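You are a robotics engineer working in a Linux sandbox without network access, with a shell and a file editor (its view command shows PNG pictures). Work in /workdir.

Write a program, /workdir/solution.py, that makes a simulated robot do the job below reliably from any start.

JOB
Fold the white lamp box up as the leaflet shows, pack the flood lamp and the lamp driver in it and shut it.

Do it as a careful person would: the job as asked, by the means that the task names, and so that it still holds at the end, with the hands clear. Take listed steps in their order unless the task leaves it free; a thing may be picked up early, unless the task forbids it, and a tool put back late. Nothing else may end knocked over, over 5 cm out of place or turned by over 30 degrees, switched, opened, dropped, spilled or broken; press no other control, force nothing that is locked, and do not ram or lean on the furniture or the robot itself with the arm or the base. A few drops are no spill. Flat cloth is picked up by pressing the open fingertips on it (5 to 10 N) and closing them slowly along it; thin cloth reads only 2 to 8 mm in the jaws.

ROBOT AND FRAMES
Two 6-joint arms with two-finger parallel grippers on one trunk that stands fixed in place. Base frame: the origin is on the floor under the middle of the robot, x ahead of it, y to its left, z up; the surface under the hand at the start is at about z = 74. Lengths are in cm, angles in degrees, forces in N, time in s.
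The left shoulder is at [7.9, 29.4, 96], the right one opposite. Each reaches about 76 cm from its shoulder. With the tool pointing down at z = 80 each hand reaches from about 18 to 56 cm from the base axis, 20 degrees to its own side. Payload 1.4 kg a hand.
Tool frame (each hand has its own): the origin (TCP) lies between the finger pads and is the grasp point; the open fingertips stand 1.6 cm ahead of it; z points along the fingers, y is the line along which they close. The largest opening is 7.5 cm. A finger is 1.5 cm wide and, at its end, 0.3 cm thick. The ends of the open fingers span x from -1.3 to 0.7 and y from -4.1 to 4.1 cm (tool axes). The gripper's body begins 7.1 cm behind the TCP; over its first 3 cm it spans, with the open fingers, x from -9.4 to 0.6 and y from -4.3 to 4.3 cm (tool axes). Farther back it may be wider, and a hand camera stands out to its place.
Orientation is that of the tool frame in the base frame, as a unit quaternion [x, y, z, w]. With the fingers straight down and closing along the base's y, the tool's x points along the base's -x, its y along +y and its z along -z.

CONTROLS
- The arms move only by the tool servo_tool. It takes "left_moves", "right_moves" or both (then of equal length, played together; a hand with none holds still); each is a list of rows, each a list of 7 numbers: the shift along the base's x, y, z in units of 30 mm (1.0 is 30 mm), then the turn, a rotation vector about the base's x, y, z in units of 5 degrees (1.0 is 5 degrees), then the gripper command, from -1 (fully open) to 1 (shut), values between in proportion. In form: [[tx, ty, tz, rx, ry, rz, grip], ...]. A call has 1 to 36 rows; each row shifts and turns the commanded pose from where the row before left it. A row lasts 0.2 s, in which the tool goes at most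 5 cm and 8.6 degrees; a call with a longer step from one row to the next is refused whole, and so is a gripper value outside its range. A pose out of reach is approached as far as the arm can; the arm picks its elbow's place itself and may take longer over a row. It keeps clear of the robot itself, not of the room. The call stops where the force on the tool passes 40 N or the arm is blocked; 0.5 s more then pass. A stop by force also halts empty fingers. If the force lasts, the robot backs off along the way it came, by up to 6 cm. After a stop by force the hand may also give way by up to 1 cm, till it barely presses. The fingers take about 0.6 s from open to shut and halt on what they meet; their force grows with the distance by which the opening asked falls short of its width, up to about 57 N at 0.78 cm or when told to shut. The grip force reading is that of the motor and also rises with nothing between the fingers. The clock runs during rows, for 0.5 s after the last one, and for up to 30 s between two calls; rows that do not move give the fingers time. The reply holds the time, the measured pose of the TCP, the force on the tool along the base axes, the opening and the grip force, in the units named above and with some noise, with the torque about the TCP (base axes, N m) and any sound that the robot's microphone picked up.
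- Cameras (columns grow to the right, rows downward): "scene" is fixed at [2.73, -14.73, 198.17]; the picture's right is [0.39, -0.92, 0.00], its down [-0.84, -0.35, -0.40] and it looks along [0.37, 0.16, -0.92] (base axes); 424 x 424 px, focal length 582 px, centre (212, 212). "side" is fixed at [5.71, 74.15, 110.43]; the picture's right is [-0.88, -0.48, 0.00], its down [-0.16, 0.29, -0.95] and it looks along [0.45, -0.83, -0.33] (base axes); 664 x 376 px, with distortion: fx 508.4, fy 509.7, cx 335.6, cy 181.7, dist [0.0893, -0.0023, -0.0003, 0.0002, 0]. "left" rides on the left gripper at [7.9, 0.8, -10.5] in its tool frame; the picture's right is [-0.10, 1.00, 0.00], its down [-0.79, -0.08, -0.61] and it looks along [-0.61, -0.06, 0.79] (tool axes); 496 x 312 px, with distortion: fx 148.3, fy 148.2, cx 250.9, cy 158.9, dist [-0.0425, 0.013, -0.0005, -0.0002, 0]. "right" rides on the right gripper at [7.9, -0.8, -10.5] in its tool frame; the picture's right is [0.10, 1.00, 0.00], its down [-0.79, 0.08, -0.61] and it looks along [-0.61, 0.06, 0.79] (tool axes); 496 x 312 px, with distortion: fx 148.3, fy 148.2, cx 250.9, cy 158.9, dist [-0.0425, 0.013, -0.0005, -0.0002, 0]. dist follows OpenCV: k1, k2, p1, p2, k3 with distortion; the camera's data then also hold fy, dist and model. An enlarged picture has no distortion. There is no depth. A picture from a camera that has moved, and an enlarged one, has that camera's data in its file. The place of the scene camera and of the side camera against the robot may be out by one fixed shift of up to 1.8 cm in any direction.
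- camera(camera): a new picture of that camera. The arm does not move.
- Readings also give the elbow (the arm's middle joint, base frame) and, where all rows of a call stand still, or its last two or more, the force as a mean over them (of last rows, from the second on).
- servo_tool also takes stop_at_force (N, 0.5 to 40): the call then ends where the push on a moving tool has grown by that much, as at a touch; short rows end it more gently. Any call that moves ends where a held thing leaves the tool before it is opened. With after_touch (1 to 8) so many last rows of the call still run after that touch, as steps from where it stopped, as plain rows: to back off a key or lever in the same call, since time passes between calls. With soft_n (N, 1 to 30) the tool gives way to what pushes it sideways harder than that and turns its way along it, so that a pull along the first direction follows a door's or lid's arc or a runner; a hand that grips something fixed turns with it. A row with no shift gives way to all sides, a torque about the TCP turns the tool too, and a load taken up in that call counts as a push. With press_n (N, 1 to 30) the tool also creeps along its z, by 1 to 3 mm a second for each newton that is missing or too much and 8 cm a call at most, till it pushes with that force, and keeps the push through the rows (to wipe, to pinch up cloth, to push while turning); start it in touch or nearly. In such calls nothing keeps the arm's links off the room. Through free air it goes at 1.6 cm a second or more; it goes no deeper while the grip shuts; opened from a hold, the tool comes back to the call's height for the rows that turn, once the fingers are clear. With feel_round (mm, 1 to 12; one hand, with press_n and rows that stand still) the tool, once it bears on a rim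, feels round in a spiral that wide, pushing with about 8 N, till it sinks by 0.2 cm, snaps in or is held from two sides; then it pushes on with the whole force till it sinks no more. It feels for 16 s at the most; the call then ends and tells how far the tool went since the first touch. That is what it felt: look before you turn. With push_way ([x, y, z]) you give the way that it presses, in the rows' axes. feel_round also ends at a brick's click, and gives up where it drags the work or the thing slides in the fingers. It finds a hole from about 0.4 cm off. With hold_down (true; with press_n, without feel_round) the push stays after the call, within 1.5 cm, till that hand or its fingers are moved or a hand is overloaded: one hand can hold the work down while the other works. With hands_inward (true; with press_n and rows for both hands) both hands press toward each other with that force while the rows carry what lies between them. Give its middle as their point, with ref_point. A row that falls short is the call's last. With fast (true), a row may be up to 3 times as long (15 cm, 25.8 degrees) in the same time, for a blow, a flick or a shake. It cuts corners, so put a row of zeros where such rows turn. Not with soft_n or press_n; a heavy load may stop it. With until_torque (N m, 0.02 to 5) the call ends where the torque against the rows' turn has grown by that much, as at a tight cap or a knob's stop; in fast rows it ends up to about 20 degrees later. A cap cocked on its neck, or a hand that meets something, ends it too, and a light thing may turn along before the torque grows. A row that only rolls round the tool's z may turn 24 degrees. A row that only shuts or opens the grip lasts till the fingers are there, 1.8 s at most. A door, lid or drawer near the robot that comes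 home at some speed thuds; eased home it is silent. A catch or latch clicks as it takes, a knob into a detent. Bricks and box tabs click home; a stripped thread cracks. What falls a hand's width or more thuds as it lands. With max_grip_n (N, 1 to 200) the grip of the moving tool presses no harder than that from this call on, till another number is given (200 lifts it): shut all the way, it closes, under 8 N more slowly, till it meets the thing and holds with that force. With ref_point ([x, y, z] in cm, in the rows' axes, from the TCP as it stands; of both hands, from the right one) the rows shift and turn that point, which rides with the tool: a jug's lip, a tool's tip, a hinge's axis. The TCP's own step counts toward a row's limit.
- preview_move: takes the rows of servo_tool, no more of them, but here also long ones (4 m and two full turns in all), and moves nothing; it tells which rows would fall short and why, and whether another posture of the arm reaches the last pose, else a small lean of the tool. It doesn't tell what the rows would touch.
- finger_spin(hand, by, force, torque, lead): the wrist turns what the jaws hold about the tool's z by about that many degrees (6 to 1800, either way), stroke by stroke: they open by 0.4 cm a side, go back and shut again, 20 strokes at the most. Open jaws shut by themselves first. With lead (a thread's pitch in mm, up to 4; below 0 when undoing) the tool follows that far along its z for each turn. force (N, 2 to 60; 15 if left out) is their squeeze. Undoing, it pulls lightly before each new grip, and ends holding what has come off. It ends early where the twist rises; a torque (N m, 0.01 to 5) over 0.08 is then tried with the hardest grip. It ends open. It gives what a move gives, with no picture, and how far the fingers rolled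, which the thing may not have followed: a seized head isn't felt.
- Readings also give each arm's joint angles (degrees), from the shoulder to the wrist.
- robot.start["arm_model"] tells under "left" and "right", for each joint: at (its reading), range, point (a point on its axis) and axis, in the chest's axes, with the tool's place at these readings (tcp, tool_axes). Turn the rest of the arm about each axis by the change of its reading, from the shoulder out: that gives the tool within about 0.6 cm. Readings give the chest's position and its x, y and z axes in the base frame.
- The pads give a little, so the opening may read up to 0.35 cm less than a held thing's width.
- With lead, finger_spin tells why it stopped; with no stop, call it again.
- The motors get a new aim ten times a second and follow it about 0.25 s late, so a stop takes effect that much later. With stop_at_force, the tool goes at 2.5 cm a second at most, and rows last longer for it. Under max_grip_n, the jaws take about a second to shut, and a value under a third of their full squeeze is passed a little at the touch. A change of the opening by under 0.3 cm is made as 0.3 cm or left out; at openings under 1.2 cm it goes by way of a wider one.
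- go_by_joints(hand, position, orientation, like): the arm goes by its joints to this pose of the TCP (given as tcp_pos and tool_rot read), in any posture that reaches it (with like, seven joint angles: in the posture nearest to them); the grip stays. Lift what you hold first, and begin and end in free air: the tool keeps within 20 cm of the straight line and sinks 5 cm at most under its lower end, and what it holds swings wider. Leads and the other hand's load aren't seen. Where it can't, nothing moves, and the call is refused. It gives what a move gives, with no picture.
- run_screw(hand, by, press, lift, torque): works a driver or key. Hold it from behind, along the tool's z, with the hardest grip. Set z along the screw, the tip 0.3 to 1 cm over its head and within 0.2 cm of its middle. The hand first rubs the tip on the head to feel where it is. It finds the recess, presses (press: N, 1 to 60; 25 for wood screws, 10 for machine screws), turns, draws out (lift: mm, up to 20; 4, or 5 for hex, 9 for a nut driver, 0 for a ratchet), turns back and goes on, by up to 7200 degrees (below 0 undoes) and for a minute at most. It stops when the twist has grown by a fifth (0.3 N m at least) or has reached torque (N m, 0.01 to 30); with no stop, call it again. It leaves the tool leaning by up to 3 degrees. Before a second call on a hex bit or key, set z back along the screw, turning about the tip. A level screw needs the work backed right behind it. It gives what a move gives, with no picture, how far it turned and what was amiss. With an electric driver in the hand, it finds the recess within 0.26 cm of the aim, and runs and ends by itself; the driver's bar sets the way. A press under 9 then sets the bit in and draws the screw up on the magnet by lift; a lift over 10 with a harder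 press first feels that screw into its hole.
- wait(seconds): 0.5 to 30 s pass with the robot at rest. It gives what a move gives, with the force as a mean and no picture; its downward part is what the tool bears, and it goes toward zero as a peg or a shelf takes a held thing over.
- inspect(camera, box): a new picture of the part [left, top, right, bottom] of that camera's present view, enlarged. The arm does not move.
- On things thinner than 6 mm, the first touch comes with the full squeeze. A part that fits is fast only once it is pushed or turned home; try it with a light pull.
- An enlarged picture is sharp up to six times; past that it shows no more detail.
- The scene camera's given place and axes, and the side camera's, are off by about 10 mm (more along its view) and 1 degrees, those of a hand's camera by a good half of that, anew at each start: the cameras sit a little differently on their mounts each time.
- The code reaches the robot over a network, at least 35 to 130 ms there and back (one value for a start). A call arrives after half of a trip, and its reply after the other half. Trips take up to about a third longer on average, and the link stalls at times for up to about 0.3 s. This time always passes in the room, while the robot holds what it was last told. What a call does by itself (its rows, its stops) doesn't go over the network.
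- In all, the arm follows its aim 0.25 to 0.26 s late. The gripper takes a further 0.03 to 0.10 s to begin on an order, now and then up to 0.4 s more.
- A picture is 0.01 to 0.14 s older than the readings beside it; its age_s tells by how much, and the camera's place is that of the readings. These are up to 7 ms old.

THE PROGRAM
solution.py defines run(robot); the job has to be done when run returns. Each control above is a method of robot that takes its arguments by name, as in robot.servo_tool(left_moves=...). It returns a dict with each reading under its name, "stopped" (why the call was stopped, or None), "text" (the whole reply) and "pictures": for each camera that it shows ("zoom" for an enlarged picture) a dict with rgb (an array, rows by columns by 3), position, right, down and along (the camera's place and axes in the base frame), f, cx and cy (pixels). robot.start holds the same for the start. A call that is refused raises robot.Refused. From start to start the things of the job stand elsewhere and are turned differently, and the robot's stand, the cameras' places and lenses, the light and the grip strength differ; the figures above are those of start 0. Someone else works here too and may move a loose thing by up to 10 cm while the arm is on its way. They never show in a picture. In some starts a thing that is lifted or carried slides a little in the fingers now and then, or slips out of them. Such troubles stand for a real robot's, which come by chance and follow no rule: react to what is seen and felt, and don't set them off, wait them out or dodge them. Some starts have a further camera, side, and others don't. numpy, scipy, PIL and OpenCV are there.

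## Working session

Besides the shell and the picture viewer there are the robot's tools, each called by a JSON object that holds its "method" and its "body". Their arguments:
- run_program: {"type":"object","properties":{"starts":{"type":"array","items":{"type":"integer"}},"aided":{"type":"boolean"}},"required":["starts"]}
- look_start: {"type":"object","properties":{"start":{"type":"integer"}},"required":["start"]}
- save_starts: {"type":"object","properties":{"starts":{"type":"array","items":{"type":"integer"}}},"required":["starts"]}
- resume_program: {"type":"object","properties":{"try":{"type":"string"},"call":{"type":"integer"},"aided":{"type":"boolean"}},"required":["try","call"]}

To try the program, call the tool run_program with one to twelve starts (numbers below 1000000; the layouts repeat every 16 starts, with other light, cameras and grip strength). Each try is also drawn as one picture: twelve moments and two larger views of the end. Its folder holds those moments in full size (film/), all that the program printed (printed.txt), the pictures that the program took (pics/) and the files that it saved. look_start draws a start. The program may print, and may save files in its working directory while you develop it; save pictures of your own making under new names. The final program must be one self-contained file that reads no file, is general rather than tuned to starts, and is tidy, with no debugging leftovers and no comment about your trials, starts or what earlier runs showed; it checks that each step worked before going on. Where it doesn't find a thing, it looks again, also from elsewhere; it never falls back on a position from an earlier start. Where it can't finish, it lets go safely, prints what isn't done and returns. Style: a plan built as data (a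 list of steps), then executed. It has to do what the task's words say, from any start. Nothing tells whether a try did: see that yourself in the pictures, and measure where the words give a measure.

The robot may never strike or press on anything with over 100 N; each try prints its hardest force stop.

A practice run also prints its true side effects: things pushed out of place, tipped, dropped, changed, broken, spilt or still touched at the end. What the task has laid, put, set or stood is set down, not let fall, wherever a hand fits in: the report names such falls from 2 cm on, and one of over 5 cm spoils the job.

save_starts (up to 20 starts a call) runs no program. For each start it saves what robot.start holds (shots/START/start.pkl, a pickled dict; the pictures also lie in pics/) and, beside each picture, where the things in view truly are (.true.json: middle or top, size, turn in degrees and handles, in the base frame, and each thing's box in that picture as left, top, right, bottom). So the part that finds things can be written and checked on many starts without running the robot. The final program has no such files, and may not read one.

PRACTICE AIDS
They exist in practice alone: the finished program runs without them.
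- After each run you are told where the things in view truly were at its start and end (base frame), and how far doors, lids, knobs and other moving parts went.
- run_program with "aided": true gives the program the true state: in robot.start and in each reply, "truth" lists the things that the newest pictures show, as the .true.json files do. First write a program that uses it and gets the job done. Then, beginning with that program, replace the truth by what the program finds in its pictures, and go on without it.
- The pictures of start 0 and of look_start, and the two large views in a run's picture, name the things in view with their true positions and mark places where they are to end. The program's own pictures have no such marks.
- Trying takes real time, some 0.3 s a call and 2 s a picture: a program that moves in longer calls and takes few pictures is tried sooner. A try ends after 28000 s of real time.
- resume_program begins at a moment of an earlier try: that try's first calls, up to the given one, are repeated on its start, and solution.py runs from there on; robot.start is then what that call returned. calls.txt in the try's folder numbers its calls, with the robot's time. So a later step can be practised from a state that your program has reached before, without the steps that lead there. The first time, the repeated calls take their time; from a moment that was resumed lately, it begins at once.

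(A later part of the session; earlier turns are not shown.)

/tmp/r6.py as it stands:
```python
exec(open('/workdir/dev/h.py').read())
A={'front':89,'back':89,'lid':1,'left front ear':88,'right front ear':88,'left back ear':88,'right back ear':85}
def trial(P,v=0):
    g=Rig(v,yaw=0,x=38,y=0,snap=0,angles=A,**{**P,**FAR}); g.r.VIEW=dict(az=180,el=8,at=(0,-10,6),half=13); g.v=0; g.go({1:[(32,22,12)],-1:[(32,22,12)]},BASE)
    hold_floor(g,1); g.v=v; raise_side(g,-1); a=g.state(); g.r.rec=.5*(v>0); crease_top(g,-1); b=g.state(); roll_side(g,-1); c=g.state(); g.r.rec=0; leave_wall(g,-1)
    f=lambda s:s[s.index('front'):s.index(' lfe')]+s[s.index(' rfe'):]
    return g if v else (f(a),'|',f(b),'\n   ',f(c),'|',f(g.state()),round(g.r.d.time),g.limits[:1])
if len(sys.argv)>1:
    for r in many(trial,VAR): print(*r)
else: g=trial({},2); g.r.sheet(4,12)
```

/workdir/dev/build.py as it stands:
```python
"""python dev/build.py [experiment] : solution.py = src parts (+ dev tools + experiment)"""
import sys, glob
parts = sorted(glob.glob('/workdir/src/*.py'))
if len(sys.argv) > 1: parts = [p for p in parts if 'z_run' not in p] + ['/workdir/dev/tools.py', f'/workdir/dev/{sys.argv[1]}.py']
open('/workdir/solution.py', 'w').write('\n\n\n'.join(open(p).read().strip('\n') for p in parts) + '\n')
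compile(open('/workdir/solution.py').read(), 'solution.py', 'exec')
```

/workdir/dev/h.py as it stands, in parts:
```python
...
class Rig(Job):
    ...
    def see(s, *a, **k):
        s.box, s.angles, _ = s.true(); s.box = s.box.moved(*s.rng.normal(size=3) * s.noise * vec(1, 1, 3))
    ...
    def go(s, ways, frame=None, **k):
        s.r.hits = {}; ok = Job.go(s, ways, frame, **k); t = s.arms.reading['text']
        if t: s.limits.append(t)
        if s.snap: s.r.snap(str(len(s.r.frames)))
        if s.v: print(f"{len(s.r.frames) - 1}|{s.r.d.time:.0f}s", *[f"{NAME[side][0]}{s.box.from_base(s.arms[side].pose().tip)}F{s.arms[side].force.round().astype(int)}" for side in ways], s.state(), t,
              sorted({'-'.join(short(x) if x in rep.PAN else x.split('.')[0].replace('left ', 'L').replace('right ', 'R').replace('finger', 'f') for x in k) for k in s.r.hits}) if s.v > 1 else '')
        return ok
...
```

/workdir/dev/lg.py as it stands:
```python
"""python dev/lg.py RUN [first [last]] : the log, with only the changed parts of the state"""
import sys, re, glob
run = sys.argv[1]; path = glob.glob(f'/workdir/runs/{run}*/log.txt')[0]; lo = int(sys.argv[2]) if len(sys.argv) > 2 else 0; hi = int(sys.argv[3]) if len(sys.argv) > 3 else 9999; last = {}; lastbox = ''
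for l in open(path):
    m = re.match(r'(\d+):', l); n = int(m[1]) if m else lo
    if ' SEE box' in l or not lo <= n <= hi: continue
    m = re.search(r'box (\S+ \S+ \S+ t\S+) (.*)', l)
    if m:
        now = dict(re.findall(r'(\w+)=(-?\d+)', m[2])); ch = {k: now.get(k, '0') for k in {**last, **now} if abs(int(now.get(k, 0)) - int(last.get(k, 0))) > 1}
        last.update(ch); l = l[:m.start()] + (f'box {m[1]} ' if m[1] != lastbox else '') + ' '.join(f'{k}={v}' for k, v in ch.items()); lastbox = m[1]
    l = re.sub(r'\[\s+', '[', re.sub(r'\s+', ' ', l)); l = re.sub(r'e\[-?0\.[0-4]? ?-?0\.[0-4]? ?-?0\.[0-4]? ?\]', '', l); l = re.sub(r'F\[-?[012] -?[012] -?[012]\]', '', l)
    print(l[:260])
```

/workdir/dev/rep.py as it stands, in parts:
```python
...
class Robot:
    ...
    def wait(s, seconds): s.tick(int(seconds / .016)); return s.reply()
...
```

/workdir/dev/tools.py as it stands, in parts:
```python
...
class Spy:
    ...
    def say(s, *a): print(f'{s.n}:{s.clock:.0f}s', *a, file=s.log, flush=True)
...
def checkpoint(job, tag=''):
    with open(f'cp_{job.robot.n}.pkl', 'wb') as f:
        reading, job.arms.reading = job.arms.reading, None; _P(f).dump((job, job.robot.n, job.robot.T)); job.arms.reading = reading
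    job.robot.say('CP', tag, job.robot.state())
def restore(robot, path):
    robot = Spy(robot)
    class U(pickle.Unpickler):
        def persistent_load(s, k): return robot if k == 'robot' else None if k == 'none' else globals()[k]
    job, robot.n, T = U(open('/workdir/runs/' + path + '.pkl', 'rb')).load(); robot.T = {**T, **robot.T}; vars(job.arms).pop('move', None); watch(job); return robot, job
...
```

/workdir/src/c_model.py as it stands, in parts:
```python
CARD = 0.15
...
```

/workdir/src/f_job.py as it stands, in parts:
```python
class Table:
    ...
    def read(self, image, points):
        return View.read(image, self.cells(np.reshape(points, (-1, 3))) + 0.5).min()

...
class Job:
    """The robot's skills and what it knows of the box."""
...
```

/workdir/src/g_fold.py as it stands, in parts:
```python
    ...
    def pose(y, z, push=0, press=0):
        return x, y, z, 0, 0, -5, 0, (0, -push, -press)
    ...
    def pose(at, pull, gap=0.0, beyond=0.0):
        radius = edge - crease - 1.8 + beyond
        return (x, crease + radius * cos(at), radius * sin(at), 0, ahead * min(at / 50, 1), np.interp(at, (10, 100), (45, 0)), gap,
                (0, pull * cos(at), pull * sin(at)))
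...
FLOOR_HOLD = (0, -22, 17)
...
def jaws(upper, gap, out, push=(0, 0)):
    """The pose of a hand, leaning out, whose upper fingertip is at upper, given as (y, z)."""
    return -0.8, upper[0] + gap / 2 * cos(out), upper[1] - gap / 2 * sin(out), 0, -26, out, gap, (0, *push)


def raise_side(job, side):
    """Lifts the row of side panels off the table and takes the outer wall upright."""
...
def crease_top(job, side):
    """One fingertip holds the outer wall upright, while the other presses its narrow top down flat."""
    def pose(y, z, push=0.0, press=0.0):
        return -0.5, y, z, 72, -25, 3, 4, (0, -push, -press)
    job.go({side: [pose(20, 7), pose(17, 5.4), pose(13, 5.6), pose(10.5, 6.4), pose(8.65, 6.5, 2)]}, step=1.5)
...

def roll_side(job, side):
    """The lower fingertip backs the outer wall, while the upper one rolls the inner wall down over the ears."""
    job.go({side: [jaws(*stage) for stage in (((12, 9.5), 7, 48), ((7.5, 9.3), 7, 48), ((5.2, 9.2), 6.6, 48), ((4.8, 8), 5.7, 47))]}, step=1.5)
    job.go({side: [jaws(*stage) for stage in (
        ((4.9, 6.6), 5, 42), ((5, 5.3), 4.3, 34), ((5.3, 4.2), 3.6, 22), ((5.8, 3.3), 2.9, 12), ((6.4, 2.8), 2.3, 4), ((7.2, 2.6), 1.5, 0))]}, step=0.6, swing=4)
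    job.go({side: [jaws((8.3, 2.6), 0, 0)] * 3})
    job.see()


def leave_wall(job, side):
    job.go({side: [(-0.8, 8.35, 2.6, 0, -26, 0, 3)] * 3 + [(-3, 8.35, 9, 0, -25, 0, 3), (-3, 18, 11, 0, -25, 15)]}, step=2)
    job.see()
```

```bash
cd /workdir && python - <<'E'
p='/workdir/src/g_fold.py'; s=open(p).read()
a=s.index('    def pose(y, z, push=0.0, press=0.0):\n        return -0.5, y, z, 72'); b=s.index('def roll_side')
s=s[:a]+'''    def pose(y, z, push=0.0, press=0.0, yaw=72):
        return -0.5, y, z, yaw, -25, 3, 4, (0, -push, -press)
    job.go({side: [pose(20, 7), pose(17, 5.4), pose(13, 5.6), pose(10.5, 6.4), pose(8.65, 6.5, 1.5)]}, step=1.5)
    job.go({side: [pose(8.65, 5.8, 1.5), pose(8.65, 5.7, 2, 10), pose(8.6, 5.5, 6, 14, 58)]}, step=0.4, swing=3)
    job.robot.wait(seconds=2)
    job.go({side: [pose(8.6, 5.5, 0, 6, 58), pose(8.8, 6.8, 0, 0, 58), pose(12, 7, 0, 0, 50), pose(17, 8, 0, 0, 20)]}, step=1.2)
    job.see()


'''+s[b:]
open(p,'w').write(s)
E
python /tmp/r6.py 2>&1 | cut -c1-230 | tail -7; python /tmp/r6.py all 2>&1 | cut -c1-230
```

```text
7|28s r[-0.  -8.5  7. ]F[-1  0  2] 38.2 0.2 1 t0 front=86 back=81 lfe=86 lbe=86 rfe=91 rbe=91 ro=91 rt=8 ri=37   ['Rf-1-row', 'Rf1-riw', 'box-Lf1']
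12|31s r[-0.5 -7.9  5.1]F[ 5 -2  7] 38.2 0.2 1 t0 front=86 back=81 lfe=86 lbe=86 rfe=96 rbe=95 ro=91 rt=65 ri=68   ['Rf-1-row', 'Rf1-riw', 'box-Lf1']
22|36s r[ -0.5 -17.    7.9]F[0 0 0] 38.2 0.2 1 t0 front=86 back=81 lfe=86 lbe=86 rfe=88 rbe=85 ro=49 rt=36 ri=41   ['Rf-1-row', 'Rf-1-rwt', 'Rf1-riw', 'box-Lf1']
28|39s r[-0.7 -7.   5.9]F[0 0 0] 38.2 0.2 1 t0 front=86 back=80 lfe=86 lbe=86 rfe=88 rbe=88 ro=87 rt=37 ri=42   ['Rf-1-row', 'Rf1-riw', 'box-Lf1']
34|42s r[-0.3 -7.8  2.9]F[0 1 1] 38.3 0.3 2 t0 front=86 back=81 lfe=86 lbe=86 rfe=89 rbe=91 ro=90 rt=66 ri=100   ['Rf-1-row', 'Rf1-riw', 'box-Lf1']
37|43s r[-0.3 -8.3  3.1]F[0 2 1] 38.3 0.3 1 t0 front=86 back=81 lfe=86 lbe=86 rfe=90 rbe=90 ro=91 rt=19 ri=159   ['Rf-1-row', 'Rf-1-rwt', 'Rf1-riw', 'Rf1-rwt', 'box-Lf1']
37|46s r[ -3.  -18.1  10.9]F[0 0 0] 38.3 0.3 2 t0 front=86 back=81 lfe=86 lbe=86 rfe=88 rbe=88 ro=84 rt=35 ri=85   ['Rf1-riw', 'box-Lf1']
front=86 back=81 rfe=88 rbe=85 ro=40 ri=26  | front=86 back=81 rfe=88 rbe=85 ro=49 rt=36 ri=41  
    front=86 back=81 rfe=90 rbe=90 ro=91 rt=19 ri=159  | front=86 back=81 rfe=88 rbe=88 ro=84 rt=35 ri=85  46 []
front=86 back=81 rfe=88 rbe=85 ro=40 ri=27  | front=86 back=81 rfe=88 rbe=85 ro=49 rt=26 ri=48  
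    front=85 back=81 rfe=90 rbe=90 ro=91 rt=17 ri=162  | front=85 back=81 rfe=88 rbe=83 ro=50 rt=24 ri=87  46 []
front=86 back=81 rfe=88 rbe=85 ro=40 rt=2 ri=23  | front=86 back=82 rfe=88 rbe=85 ro=49 rt=46 ri=24  
    front=86 back=84 rfe=89 rbe=89 ro=90 rt=95 ri=85 R | front=86 back=85 rfe=89 rbe=89 ro=89 rt=93 ri=85 R 46 []
front=86 back=82 rfe=88 rbe=85 ro=39 ri=29  | front=86 back=82 rfe=88 rbe=85 ro=49 rt=43 ri=43  
    front=86 back=82 rfe=89 rbe=89 ro=90 rt=39 ri=140 R | front=86 back=82 rfe=89 rbe=89 ro=89 rt=60 ri=118 R 46 []
front=86 back=82 rfe=88 rbe=85 ro=40 ri=26  | front=86 back=82 rfe=88 rbe=85 ro=49 rt=35 ri=41  
    front=85 back=82 rfe=90 rbe=90 ro=91 rt=21 ri=157  | front=85 back=82 rfe=88 rbe=87 ro=82 rt=35 ri=83  46 []
front=87 back=80 rfe=88 rbe=85 ro=40 ri=27  | front=87 back=80 rfe=88 rbe=85 ro=49 rt=34 ri=43  
    front=87 back=80 rfe=89 rbe=90 ro=91 rt=23 ri=156  | front=87 back=80 rfe=88 rbe=87 ro=82 rt=33 ri=84  46 []
front=84 back=68 lid=-3 rfe=86 rbe=83 rw=13  | front=85 back=68 lid=-3 rfe=46 rbe=83 rw=13  
    front=85 back=68 lid=-3 rfe=46 rbe=83 rw=13  | front=85 back=68 lid=-3 rfe=46 rbe=83 rw=13  83 []
front=80 back=83 rfe=88 rbe=85 ro=41 ri=27  | front=70 back=66 rfe=88 rbe=85 ro=60 rt=20 ri=37  
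    front=69 back=66 rfe=90 rbe=90 ro=91 rt=19 ri=160  | front=71 back=66 rfe=82 rbe=85 ro=60 rt=19 ri=91  46 []
```

```bash
cd /workdir && cat > dev/e22.py <<'E'
Job.see = true_see
def run(robot):
    robot, g = restore(robot, '028_start0/cp_102'); g.see(); say = robot.say; side = -1; job = g
    g.go({1: [(-2.2, 1.8, 1.5, *FLOOR_HOLD), (-2.2, 3.4, 1, *FLOOR_HOLD)]}); g.go({1: [(-2.2, 3.4, CARD, *FLOOR_HOLD, 0, (0, 0, -force)) for force in (0, 15)]}, step=0.45)
    raise_side(g, -1); checkpoint(g, 'raised'); crease_top(g, -1); checkpoint(g, 'top')
    job.go({side: [jaws(*stage) for stage in (((12, 9.5), 7, 48), ((7.5, 9.3), 7, 48), ((5.2, 9.2), 6.6, 48), ((4.8, 8), 5.7, 47))]}, step=1.5)
    job.go({side: [jaws(*stage) for stage in (((4.9, 6.6), 5, 42), ((5, 5.3), 4.3, 34), ((5.3, 4.2), 3.6, 22))]}, step=0.6, swing=4)
    for stage in (((5.8, 3.3), 2.9, 12), ((6.4, 2.8), 2.3, 4), ((7.0, 2.6), 1.7, 0), ((7.4, 2.6), 1.3, 0), ((7.7, 2.6), 1, 0), ((8, 2.6), .7, 0), ((8.3, 2.6), 0, 0)):
        job.go({side: [jaws(*stage)] * 2}, step=0.6, swing=4); say('   gap', g.arms[-1].gap, g.arms.reading['right_finger_force'])
        if stage[1] == 2.3: checkpoint(g, 'straddled')
    checkpoint(g, 'pinched'); leave_wall(g, -1)
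E
python dev/build.py e22
```

```text
(no output)
```

{"method": "resume_program", "body": {"try": "028_start0", "call": 102, "aided": true}}

```text
start 0: the program ran to its end; ended at 281 s after 25 calls; force stops 0; side effects: sales box is still touched; picture: runs/030_start0/film.png
truly, at the start (base frame, cm): white lamp box middle [44.1, 5.0, 74.1], turned -27.0 degrees; flood lamp middle [42.2, 34.8, 75.2], turned 115.0 degrees; white lamp box inside top [44.3, 5.4, 74.2], turned -27.0 degrees; lamp driver middle [49.5, -24.1, 74.9], turned 42.0 degrees; white lamp box left back ear middle [38.3, 16.9, 74.1], turned to 0.0 degrees (shut 90.0, open 0.0); white lamp box left lid wing middle [42.5, 24.2, 74.1], turned to 0.0 degrees (shut 90.0, open 0.0); white lamp box left inner wall middle [27.8, 13.2, 74.1], turned to -0.0 degrees (shut 90.0, open 0.0); white lamp box left wall top middle [30.7, 11.8, 74.1], turned to -0.0 degrees (shut 90.0, open 0.0); white lamp box left outer wall middle [33.7, 10.3, 74.1], turned to -0.0 degrees (shut 90.0, open 0.0); white lamp box front wall middle [40.4, -2.3, 74.1], turned to 0.0 degrees (shut 90.0, open 0.0); white lamp box left front ear middle [31.1, 2.6, 74.1], turned to -0.0 degrees (shut 90.0, open 0.0); white lamp box back wall middle [47.8, 12.4, 74.1], turned to -0.0 degrees (shut 90.0, open 0.0); white lamp box lid middle [51.4, 19.6, 74.1], turned to -0.0 degrees (shut 90.0, open 0.0); white lamp box right front ear middle [50.0, -6.9, 74.1], turned to -0.0 degrees (shut 90.0, open 0.0); white lamp box tuck flap middle [54.9, 26.5, 74.1], turned to -0.0 degrees (shut 90.0, open 0.0); white lamp box right outer wall middle [54.6, -0.2, 74.1], turned to -0.0 degrees (shut 90.0, open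 0.0)
truly, at the end (base frame, cm): white lamp box middle [37.2, -0.3, 74.1], turned -90.0 degrees; flood lamp middle [39.1, 35.0, 75.2], turned 179.0 degrees; white lamp box inside top [37.6, -0.3, 74.2], turned -90.0 degrees; lamp driver middle [40.1, -32.9, 74.9], turned 0.0 degrees; white lamp box left front ear middle [33.4, 8.0, 77.5], turned to 88.6 degrees (shut 90.0, open 0.0); white lamp box front wall middle [31.2, -0.4, 77.0], turned to 73.1 degrees (shut 90.0, open 0.0); white lamp box left back ear middle [41.2, 7.9, 77.6], turned to 93.8 degrees (shut 90.0, open 0.0); white lamp box left outer wall middle [37.2, 11.4, 74.1], turned to 0.2 degrees (shut 90.0, open 0.0); white lamp box back wall middle [43.4, -0.3, 77.0], turned to 69.0 degrees (shut 90.0, open 0.0); white lamp box right wall top middle [37.2, -12.3, 79.6], turned to 20.1 degrees (shut 90.0, open 0.0); white lamp box right inner wall middle [37.2, -9.7, 81.3], turned to 73.0 degrees (shut 90.0, open 0.0); white lamp box right front ear middle [33.4, -8.8, 77.5], turned to 86.3 degrees (shut 90.0, open 0.0); white lamp box right outer wall middle [37.2, -10.6, 76.7], turned to 57.5 degrees (shut 90.0, open 0.0); white lamp box right back ear middle [41.3, -8.9, 77.6], turned to 83.3 degrees (shut 90.0, open 0.0); white lamp box left inner wall middle [37.1, 17.9, 74.1], turned to -0.0 degrees (shut 90.0, open 0.0); white lamp box right lid wing middle [46.2, -10.4, 84.7], turned to 3.6 degrees (shut 90.0, open 0.0)
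truly, parts that move: white lamp box left back ear turns from 90 (shut) to 0 (open) degrees: 0 at the start, -26 to 166.8 on the way, 93.8 at the end; white lamp box left lid wing turns from 90 (shut) to 0 (open) degrees: 0 at the start, 0 to 0.1 on the way, 0.1 at the end; white lamp box left inner wall turns from 90 (shut) to 0 (open) degrees: -0 at the start, -0 to -0 on the way, -0 at the end; white lamp box left wall top turns from 90 (shut) to 0 (open) degrees: -0 at the start, -0.1 to -0 on the way, -0 at the end; white lamp box left outer wall turns from 90 (shut) to 0 (open) degrees: -0 at the start, -0 to 0.7 on the way, 0.2 at the end; white lamp box front wall turns from 90 (shut) to 0 (open) degrees: 0 at the start, 0 to 153.5 on the way, 73.1 at the end; white lamp box left front ear turns from 90 (shut) to 0 (open) degrees: -0 at the start, -28.2 to 158.9 on the way, 88.6 at the end; white lamp box back wall turns from 90 (shut) to 0 (open) degrees: -0 at the start, -0 to 151.6 on the way, 69 at the end
```

```bash
cd /workdir && python dev/lg.py 030
```

```text
103:230s l[-2.3 3.5 0.8] box 37.4 -0.2 2 t0 front=88 back=90 tuck=3 lfe=89 lbe=94 rfe=87 rbe=83 rw=4
104:232s l[-2.5 3.7 -0.1]F[0 -2 17] front=86
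105:234s r[-2.4 -22.6 1.2] 
106:237s r[-2.1 -21.1 -0.4]F[-1 -12 3] 
107:240s r[-2.1 -16.6 5.6]e[0.4 -0.1 0.9]F[-1 -2 4] rt=9 ri=70
108:242s r[-2.7 -23.9 5. ] rt=0 ri=32
109:243s r[-2.7 -19. 2.5] 
110:245s r[-2.3 -18.5 2.8]e[0.2 0.4 0.5]F[0 -2 3] ri=43
111:249s r[-2.7 -15.2 8.8] box 37.2 -0.4 0 t3 back=82 rt=2 ri=22 ro=44
112:251s r[-2. -16.9 12.5]e[0.5 0.2 0.4] box 37.2 -0.4 0 t0 ri=19 ro=41
113:252s r[-1.4 -21. 10.8] 
113:252s CP raised 
114:256s r[-0.1 -8.5 7. ]e[0.4 0.2 0.5] rfe=91 rbe=90 rt=6 ri=34 ro=90
115:259s r[-0.8 -6.9 5.2]e[-0.3 1.7 -0.3]F[2 -1 5] front=74 back=72 rfe=135 rbe=132 rt=30 ri=54 ro=105
117:265s r[-0.8 -16.9 7.8] back=69 rfe=87 rbe=83 rt=14 ri=37 ro=57
117:265s CP top 
118:268s r[-0.8 -6.8 6.1] rfe=90 rbe=90 rt=20 ri=51 ro=90
119:270s r[-0.3 -6.4 4.3]e[0.5 0.5 0.7]F[-2 -1 4] rfe=120 rbe=114 rt=34 ri=83 ro=99
120:272s r[-0.3 -6.5 4.5]e[0.5 0.7 1.5]F[-5 -4 10] rfe=117 rt=21 ri=97
120:272s gap 3.04 9.7 
121:273s r[-0.3 -6.6 4.7]e[0.5 0.9 2. ]F[-5 -5 14] rfe=113 rbe=110 rt=5 ri=115 ro=97
121:273s gap 2.56 23.7 
121:273s CP straddled 
122:274s r[-0.3 -6.8 4.8]e[0.5 1.1 2.2]F[-5 -4 14] front=72 rfe=110 rbe=107 rt=-2 ri=125
122:274s gap 2.36 44.7 
123:275s r[-0.1 -7.8 4.7]e[0.7 0.2 2.1]F[-4 -2 16] rfe=93 rbe=93 rt=24 ro=91
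123:275s gap 1.48 8.3 
124:276s r[-0.1 -8. 4.6]e[0.7 0.2 2. ]F[-3 -2 12] box 37.2 -0.3 0 t0 rfe=90 rbe=90 rt=30
124:276s gap 1.32 19.4 
125:277s r[-0.1 -8.1 4.6]e[0.7 0.3 2. ]F[-5 -1 13] rt=37
125:277s gap 1.04 29.3 
126:278s r[-0.1 -8.2 4.5]e[0.7 0.1 1.9]F[-2 -4 8] rt=46 ri=130
126:278s gap 0.56 41.0 
126:278s CP pinched 
127:281s r[-2.5 -18.1 11.2]e[0.5 -0.1 0.2] rfe=86 rbe=83 rt=20 ri=73 ro=58
```

```bash
cd /workdir; ls; ls src dev runs | head -120
```

```text
dev
pics
runs
shots
solution.py
src
start0
dev:
base.py
build.py
clr.py
ctl.py
e1.py
e10.py
e11.py
e12.py
e13.py
e14.py
e15.py
e16.py
e17.py
e18.py
e19.py
e2.py
e20.py
e21.py
e22.py
e3.py
e4.py
e5.py
e6.py
e7.py
e8.py
e9.py
h.py
kin.py
lg.py
mont.py
pnp.py
rep.py
tools.py
top.py
vw.py

runs:
002_start0
003_start0
004_start6
005_start6
006_start6
007_start0
008_start0
009_start6
010_start6
011_start6
012_start6
013_start6
014_start6
015_start22
015_start6
016_start1
016_start14
016_start4
017_start13
017_start14
017_start6
018_start15
018_start9
019_start0
019_start9
020_start0
020_start12
021_start0
022_start0
023_start0
024_start0
025_start0
026_start0
027_start0
028_start0
029_start0
030_start0

src:
a_core.py
b_arms.py
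c_model.py
d_view.py
d_witems.py
e_eyes.py
f_job.py
g_fold.py
```

```bash
cd /workdir; cat src/a_core.py src/b_arms.py src/c_model.py
```

```text
"""Fold a roll-end mailer box, pack the flood lamp and the lamp driver in it and shut it.

Lengths are in cm and angles in degrees. The box frame has its origin under the middle of the box's
floor, x toward the lid, y toward the left side wall and z up. Hand poses are written for the left
hand and are mirrored for the right one.
"""
import re
from typing import NamedTuple

import cv2
import numpy as np
from scipy.optimize import least_squares
from scipy.spatial.transform import Rotation

TABLE = 74.0
LEFT, RIGHT = 1, -1
NAME = {LEFT: 'left', RIGHT: 'right'}
DOWN = np.diag([-1.0, 1.0, -1.0])
TIP = np.array([0.05, 0.0, 1.6])
WIDEST = 7.5


class Trouble(Exception):
    """A step cannot be done."""


def vec(*values):
    return np.array(values, float)


def turn(x=0.0, y=0.0, z=0.0):
    """The rotation matrix of a rotation vector in degrees."""
    return Rotation.from_rotvec([x, y, z], degrees=True).as_matrix()


def turn_of(matrix):
    return Rotation.from_matrix(matrix).as_rotvec(degrees=True)


def cos(angle):
    return np.cos(np.radians(angle))


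def sin(angle):
    return np.sin(np.radians(angle))


def wrap(angle, period=360.0):
    return (angle + period / 2) % period - period / 2


def corners(xs, ys, zs):
    return np.array([(x, y, z) for x in xs for y in ys for z in zs], float)


class Pose(NamedTuple):
    """Where the fingertips are, how the hand is turned and opened, and the force with which it pushes."""
    tip: np.ndarray
    axes: np.ndarray
    gap: float = 0.0
    push: np.ndarray = np.zeros(3)

    def toward(self, other, share):
        axes = turn(*turn_of(other.axes @ self.axes.T) * share) @ self.axes
        return Pose(self.tip + (other.tip - self.tip) * share, axes, self.gap + (other.gap - self.gap) * share,
                    self.push + (other.push - self.push) * share)


class Frame:
    """A place and a heading on the table."""

    def __init__(self, x=0.0, y=0.0, yaw=0.0):
        self.x, self.y, self.yaw = float(x), float(y), float(yaw)
        self.origin, self.axes = vec(x, y, TABLE), turn(z=yaw)

    def to_base(self, points):
        return np.asarray(points, float) @ self.axes.T + self.origin

    def from_base(self, points):
        return (np.asarray(points, float) - self.origin) @ self.axes

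    def moved(self, x, y, yaw=0.0):
        """The frame that lies at this place and heading within this one."""
        return Frame(*self.to_base([x, y, 0])[:2], self.yaw + yaw)

    def pose(self, side, x, y, z, yaw=0.0, ahead=0.0, out=0.0, gap=0.0, push=(0, 0, 0)):
        """Fingertips at (x, y, z); the hand is turned by yaw and then leans ahead (+x) and out (+y)."""
        axes = self.axes @ turn(-side * out, ahead) @ turn(z=side * yaw) @ DOWN
        return Pose(self.to_base([x, side * y, z]), axes, gap, self.axes @ (vec(1, side, 1) * push))


FLANGE = np.array([4.36, 0.0, 16.64])
CAMERA_END = np.array([10.5, 0.0, -11.5])
UPPER_ARM, FOREARM, WRIST_LINK, FOREARM_BEND = 26.4, 25.22, 7.4, 13.76
JOINT_RANGE = np.array([[-148, 173], [-88, 118], [2, 175], [-88, 88], [2, 178], [-118, 118]])
STIFFNESS = np.array([80.0, 80.0, 80.0, 10.0, 10.0, 10.0])
FRICTION = np.array([0.15, 0.8, 0.6, 1.1, 0.9, 1.0])
SOFTNESS = np.array([0.2, 0.2, 0.13])


def forward(side, joints):
    """The tool's place and axes for six joint angles, and a point on and the way of each joint's axis."""
    swing = turn(z=-side * joints[0])
    base = vec(6, 30 * side, 96)
    shoulder = base + swing @ vec(2, 0, 0)
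    elbow = shoulder + swing @ turn(y=joints[1])[:, 2] * UPPER_ARM
    cuff = elbow + swing @ turn(y=joints[1] + joints[2] - FOREARM_BEND)[:, 2] * FOREARM
    link = swing @ turn(y=sum(joints[1:4]))
    wrist = cuff + link[:, 2] * WRIST_LINK
    axes = link @ turn(x=side * (90 - joints[4])) @ turn(z=-side * joints[5])
    ways = [vec(0, 0, -side), swing[:, 1], swing[:, 1], swing[:, 1], -side * link[:, 0], -side * axes[:, 2]]
    return wrist + axes @ FLANGE, axes, np.array([base, shoulder, elbow, cuff, wrist, wrist]), np.array(ways)


def inverse(side, place, axes):
    """The joint angles for a tool pose, and the margin in degrees by which the arm reaches it."""
    wrist = place - axes @ FLANGE - vec(6, 30 * side, 96)
    bearing = np.degrees(np.arctan2(wrist[1], wrist[0]))
    pitch, roll, spin = Rotation.from_matrix(turn(z=-bearing) @ axes).as_euler('YXZ', degrees=True)
    pitch %= 360
    far, high = np.hypot(*wrist[:2]) - 2 - WRIST_LINK * sin(pitch), wrist[2] - WRIST_LINK * cos(pitch)
    span = np.hypot(far, high)
    bend = np.degrees(np.arccos(np.clip((span ** 2 - UPPER_ARM ** 2 - FOREARM ** 2) / (2 * UPPER_ARM * FOREARM), -1, 1)))
    shoulder = np.degrees(np.arctan2(far, high) - np.arctan2(FOREARM * sin(bend), UPPER_ARM + FOREARM * cos(bend)))
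    elbow = bend + FOREARM_BEND
    joints = vec(-side * bearing, shoulder, elbow, pitch - shoulder - elbow, 90 - side * roll, -side * spin)
    margin = min(np.min(joints - JOINT_RANGE[:, 0]), np.min(JOINT_RANGE[:, 1] - joints), 4 * (UPPER_ARM + FOREARM - span))
    return joints, margin


class Arm:
    """One soft arm. It turns a wanted pose into a command that allows for joint errors, friction and load."""

    def __init__(self, side, reading):
        self.side, self.name = side, NAME[side]
        self.errors = np.zeros(6)
        self.note(reading)
        self.aim = self.pose()
        self.rest()

    def note(self, reading):
        self.place = vec(*reading[self.name + '_tcp_pos'])
        self.axes = Rotation.from_quat(reading[self.name + '_tool_rot']).as_matrix()
        self.joints = inverse(self.side, self.place, self.axes)[0]
        self.gap, self.force = reading[self.name + '_finger_gap'], vec(*reading[self.name + '_wrist_force'])

    def pose(self):
        place, axes = forward(self.side, self.joints + self.errors)[:2]
        return Pose(place + axes @ TIP, axes, self.gap)

    def rest(self):
        """After a stop the robot's command is the measured pose."""
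        self.aim = self.pose()._replace(gap=self.aim.gap)
        self.command, self.wanted, self.lead = (self.place, self.axes), self.joints, np.zeros(6)

    def correct(self, errors):
        """Takes over new joint errors, without moving."""
        place, axes = forward(self.side, self.joints_for(self.aim)[0] + errors)[:2]
        self.errors, self.aim = errors, self.aim._replace(tip=place + axes @ TIP, axes=axes)

    def joints_for(self, pose):
        joints, margin = inverse(self.side, pose.tip - pose.axes @ TIP, pose.axes)
        return joints - self.errors, margin

    def allows(self, pose):
        """Whether the arm reaches this pose with its wrist and its camera clear of the robot's trunk."""
        wrist, camera = (pose.tip + pose.axes @ (point - TIP) for point in (-FLANGE, CAMERA_END))
        return wrist[0] > 23 and (camera[0] > 16.5 or camera[2] > 92) and self.joints_for(pose)[1] > 3

    def give(self, joints, push):
        """How far the joints give way when the fingertips push with this force."""
        place, axes, points, ways = forward(self.side, joints)
        return np.degrees(np.cross(ways, place + axes @ TIP - points) @ push / 100 / STIFFNESS)

    def row(self, pose):
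        joints = self.joints_for(pose)[0]
        wanted = joints + self.give(joints, pose.push)
        self.lead = np.clip(self.lead + 4 * (wanted - self.wanted), -FRICTION, FRICTION)
        place, axes = forward(self.side, wanted + self.lead)[:2]
        shift, rotation = place - self.command[0], turn_of(axes @ self.command[1].T)
        self.aim, self.wanted, self.command = pose, wanted, (place, axes)
        return [float(v) for v in (*shift / 3, *rotation / 5, np.clip(1 - 2 * pose.gap / WIDEST, -1, 1))]


class Arms(dict):
    """Both arms, by side."""

    def __init__(self, robot):
        super().__init__({side: Arm(side, robot.start) for side in NAME})
        self.robot, self.reading = robot, robot.start

    def move(self, ways, step=3.5, swing=7.0, carrying=False):
        """ways: for each side a list of poses. The hands pass their n-th poses together.

        Card that slides out from between the fingers ends the move only if something is being carried.
        """
        paths = {side: [self[side].aim] for side in ways}
        for k in range(max(map(len, ways.values()))):
            legs = {side: (paths[side][-1], way[min(k, len(way) - 1)]) for side, way in ways.items()}
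            count = int(np.ceil(max(max(np.linalg.norm(b.tip - a.tip + (b.push - a.push) * SOFTNESS) / step,
                                        np.linalg.norm(turn_of(b.axes @ a.axes.T)) / swing, 0.1) for a, b in legs.values())))
            for side, (a, b) in legs.items():
                paths[side] += [a.toward(b, n / count) for n in range(1, count + 1)]
        first = 1
        while first < len(next(iter(paths.values()))):
            rows = {NAME[side] + '_moves': [self[side].row(pose) for pose in path[first:first + 36]] for side, path in paths.items()}
            every = np.array(sum(rows.values(), []))
            long_rows = np.linalg.norm(every[:, :3], axis=1).max() > 1.65 or np.linalg.norm(every[:, 3:6], axis=1).max() > 1.7
            self.reading = self.robot.servo_tool(**rows, **({'fast': True} if long_rows else {}))
            for arm in self.values():
                arm.note(self.reading)
            if not self.reading['stopped'] and 'out of reach' not in self.reading['text']:
                first += 36
                continue
            for side in ways:
                self[side].rest()
            slipped = re.search(r'row (\d+).*left the tool', self.reading['text'])
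            if carrying or not slipped:
                return False
            first += int(slipped[1])
        return True
CARD = 0.15
HALF_WIDTH, HALF_LENGTH, HEIGHT = 5.1, 8.58, 6.19
EAR_HINGE, WING_HINGE, LID_DEPTH = 8.35, 7.75, 9.93


def mirrored(points, sx=1, sy=1):
    return [(sx * x, sy * y) for x, y in points]


def symmetric(half):
    return half + mirrored(half[::-1], sy=-1)


def cut_pattern():
    """The flat blank: for each panel its parent, a point on its crease, its outward way and its outline."""
    ear = [(5.3, 8.35), (5.3, 12.5), (5.7, 12.93), (9.6, 12.93), (11.05, 10.45), (11.15, 8.35)]
    wing = [(11.5, 7.75), (11.8, 9.2), (12.6, 10.5), (14.1, 12.1), (15.8, 12.98), (19.05, 12.98), (20.9, 7.75)]
    corner = [(24.55 + 2.3 * sin(a), 5.03 + 2.3 * cos(a)) for a in (0, 30, 60, 90)]
    notch = [(-11.27, 1.05), (-10.53, 0.74), (-10.22, 0.0)]
    panels = {
        'floor': (None, None, None, symmetric([(-5.1, 8.58), (5.1, 8.58)])),
        'back': ('floor', (5.1, 0), (1, 0), symmetric([(5.1, 8.35), (11.3, 8.35)])),
        'front': ('floor', (-5.1, 0), (-1, 0), symmetric([(-5.1, 8.35), (-11.27, 8.35)] + notch)),
        'lid': ('back', (11.3, 0), (1, 0), symmetric([(11.3, 7.75), (21.23, 7.75)])),
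        'tuck': ('lid', (21.23, 0), (1, 0), symmetric([(21.23, 7.33)] + corner))}
    for side, name in NAME.items():
        for part, parent, crease, outline in (
                ('front ear', 'front', 8.35, mirrored(ear, sx=-1)),
                ('back ear', 'back', 8.35, ear),
                ('wing', 'lid', 7.75, wing),
                ('outer', 'floor', 8.58, [(5.2, 8.58), (5.2, 14.77), (-5.2, 14.77), (-5.2, 8.58)]),
                ('top', name + ' outer', 14.77, [(4.9, 14.77), (4.9, 15.26), (-4.9, 15.26), (-4.9, 14.77)]),
                ('inner', name + ' top', 15.26, [(4.9, 15.26), (4.65, 21.15), (-4.65, 21.15), (-4.9, 15.26)])):
            panels[f'{name} {part}'] = (parent, (0, side * crease), (0, side), mirrored(outline, sy=side))
    return panels


PANELS = cut_pattern()


def folded(angles):
    """For each panel, the turn and the shift that take it from the flat blank to its place in the box frame."""
    places = {'floor': (np.eye(3), np.zeros(3))}
    for name, (parent, point, way, _) in list(PANELS.items())[1:]:
        point, fold = vec(*point, CARD / 2), turn(way[1] * angles[name], -way[0] * angles[name])
        axes, shift = places[parent]
        places[name] = axes @ fold, axes @ (point - fold @ point) + shift
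    return places


def on_panel(angles, name, point):
    """Where a point given in the flat blank has got to."""
    axes, shift = folded(angles)[name]
    return np.asarray(point, float) @ axes.T + shift


def rim(name, spacing):
    """Points along a panel's outline in the flat blank, with the outward direction at each."""
    outline = np.array(PANELS[name][3], float)
    sense = np.sign(cv2.contourArea(outline.astype(np.float32), True))
    points, ways = [], []
    for a, b in zip(outline, np.roll(outline, -1, axis=0)):
        length = np.linalg.norm(b - a)
        count = int(round(length / spacing))
        points += [(*(a + (b - a) * (k + 0.5) / count), CARD / 2) for k in range(count)]
        ways += [(sense * (b[1] - a[1]) / max(length, 1e-6), sense * (a[0] - b[0]) / max(length, 1e-6), 0)] * count
    return np.reshape(points, (-1, 3)), np.reshape(ways, (-1, 3))


def on_blank(points, margin=0.0):
    """Which of these points of the box frame lie on the flat blank, or within margin of it."""
    outlines = [np.float32(panel[3]) for panel in PANELS.values()]
    return np.array([max(cv2.pointPolygonTest(o, (float(p[0]), float(p[1])), True) for o in outlines) >= -margin for p in points])


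def blank_outline():
    points, ways = map(np.vstack, zip(*(rim(name, 0.35) for name in PANELS)))
    free = ~on_blank(points + 0.6 * ways, 0.4)
    return points[free], ways[free]


OUTLINE, OUTWARD = blank_outline()
MIDDLE = np.array([5.0, 0.0, 0.0])
```

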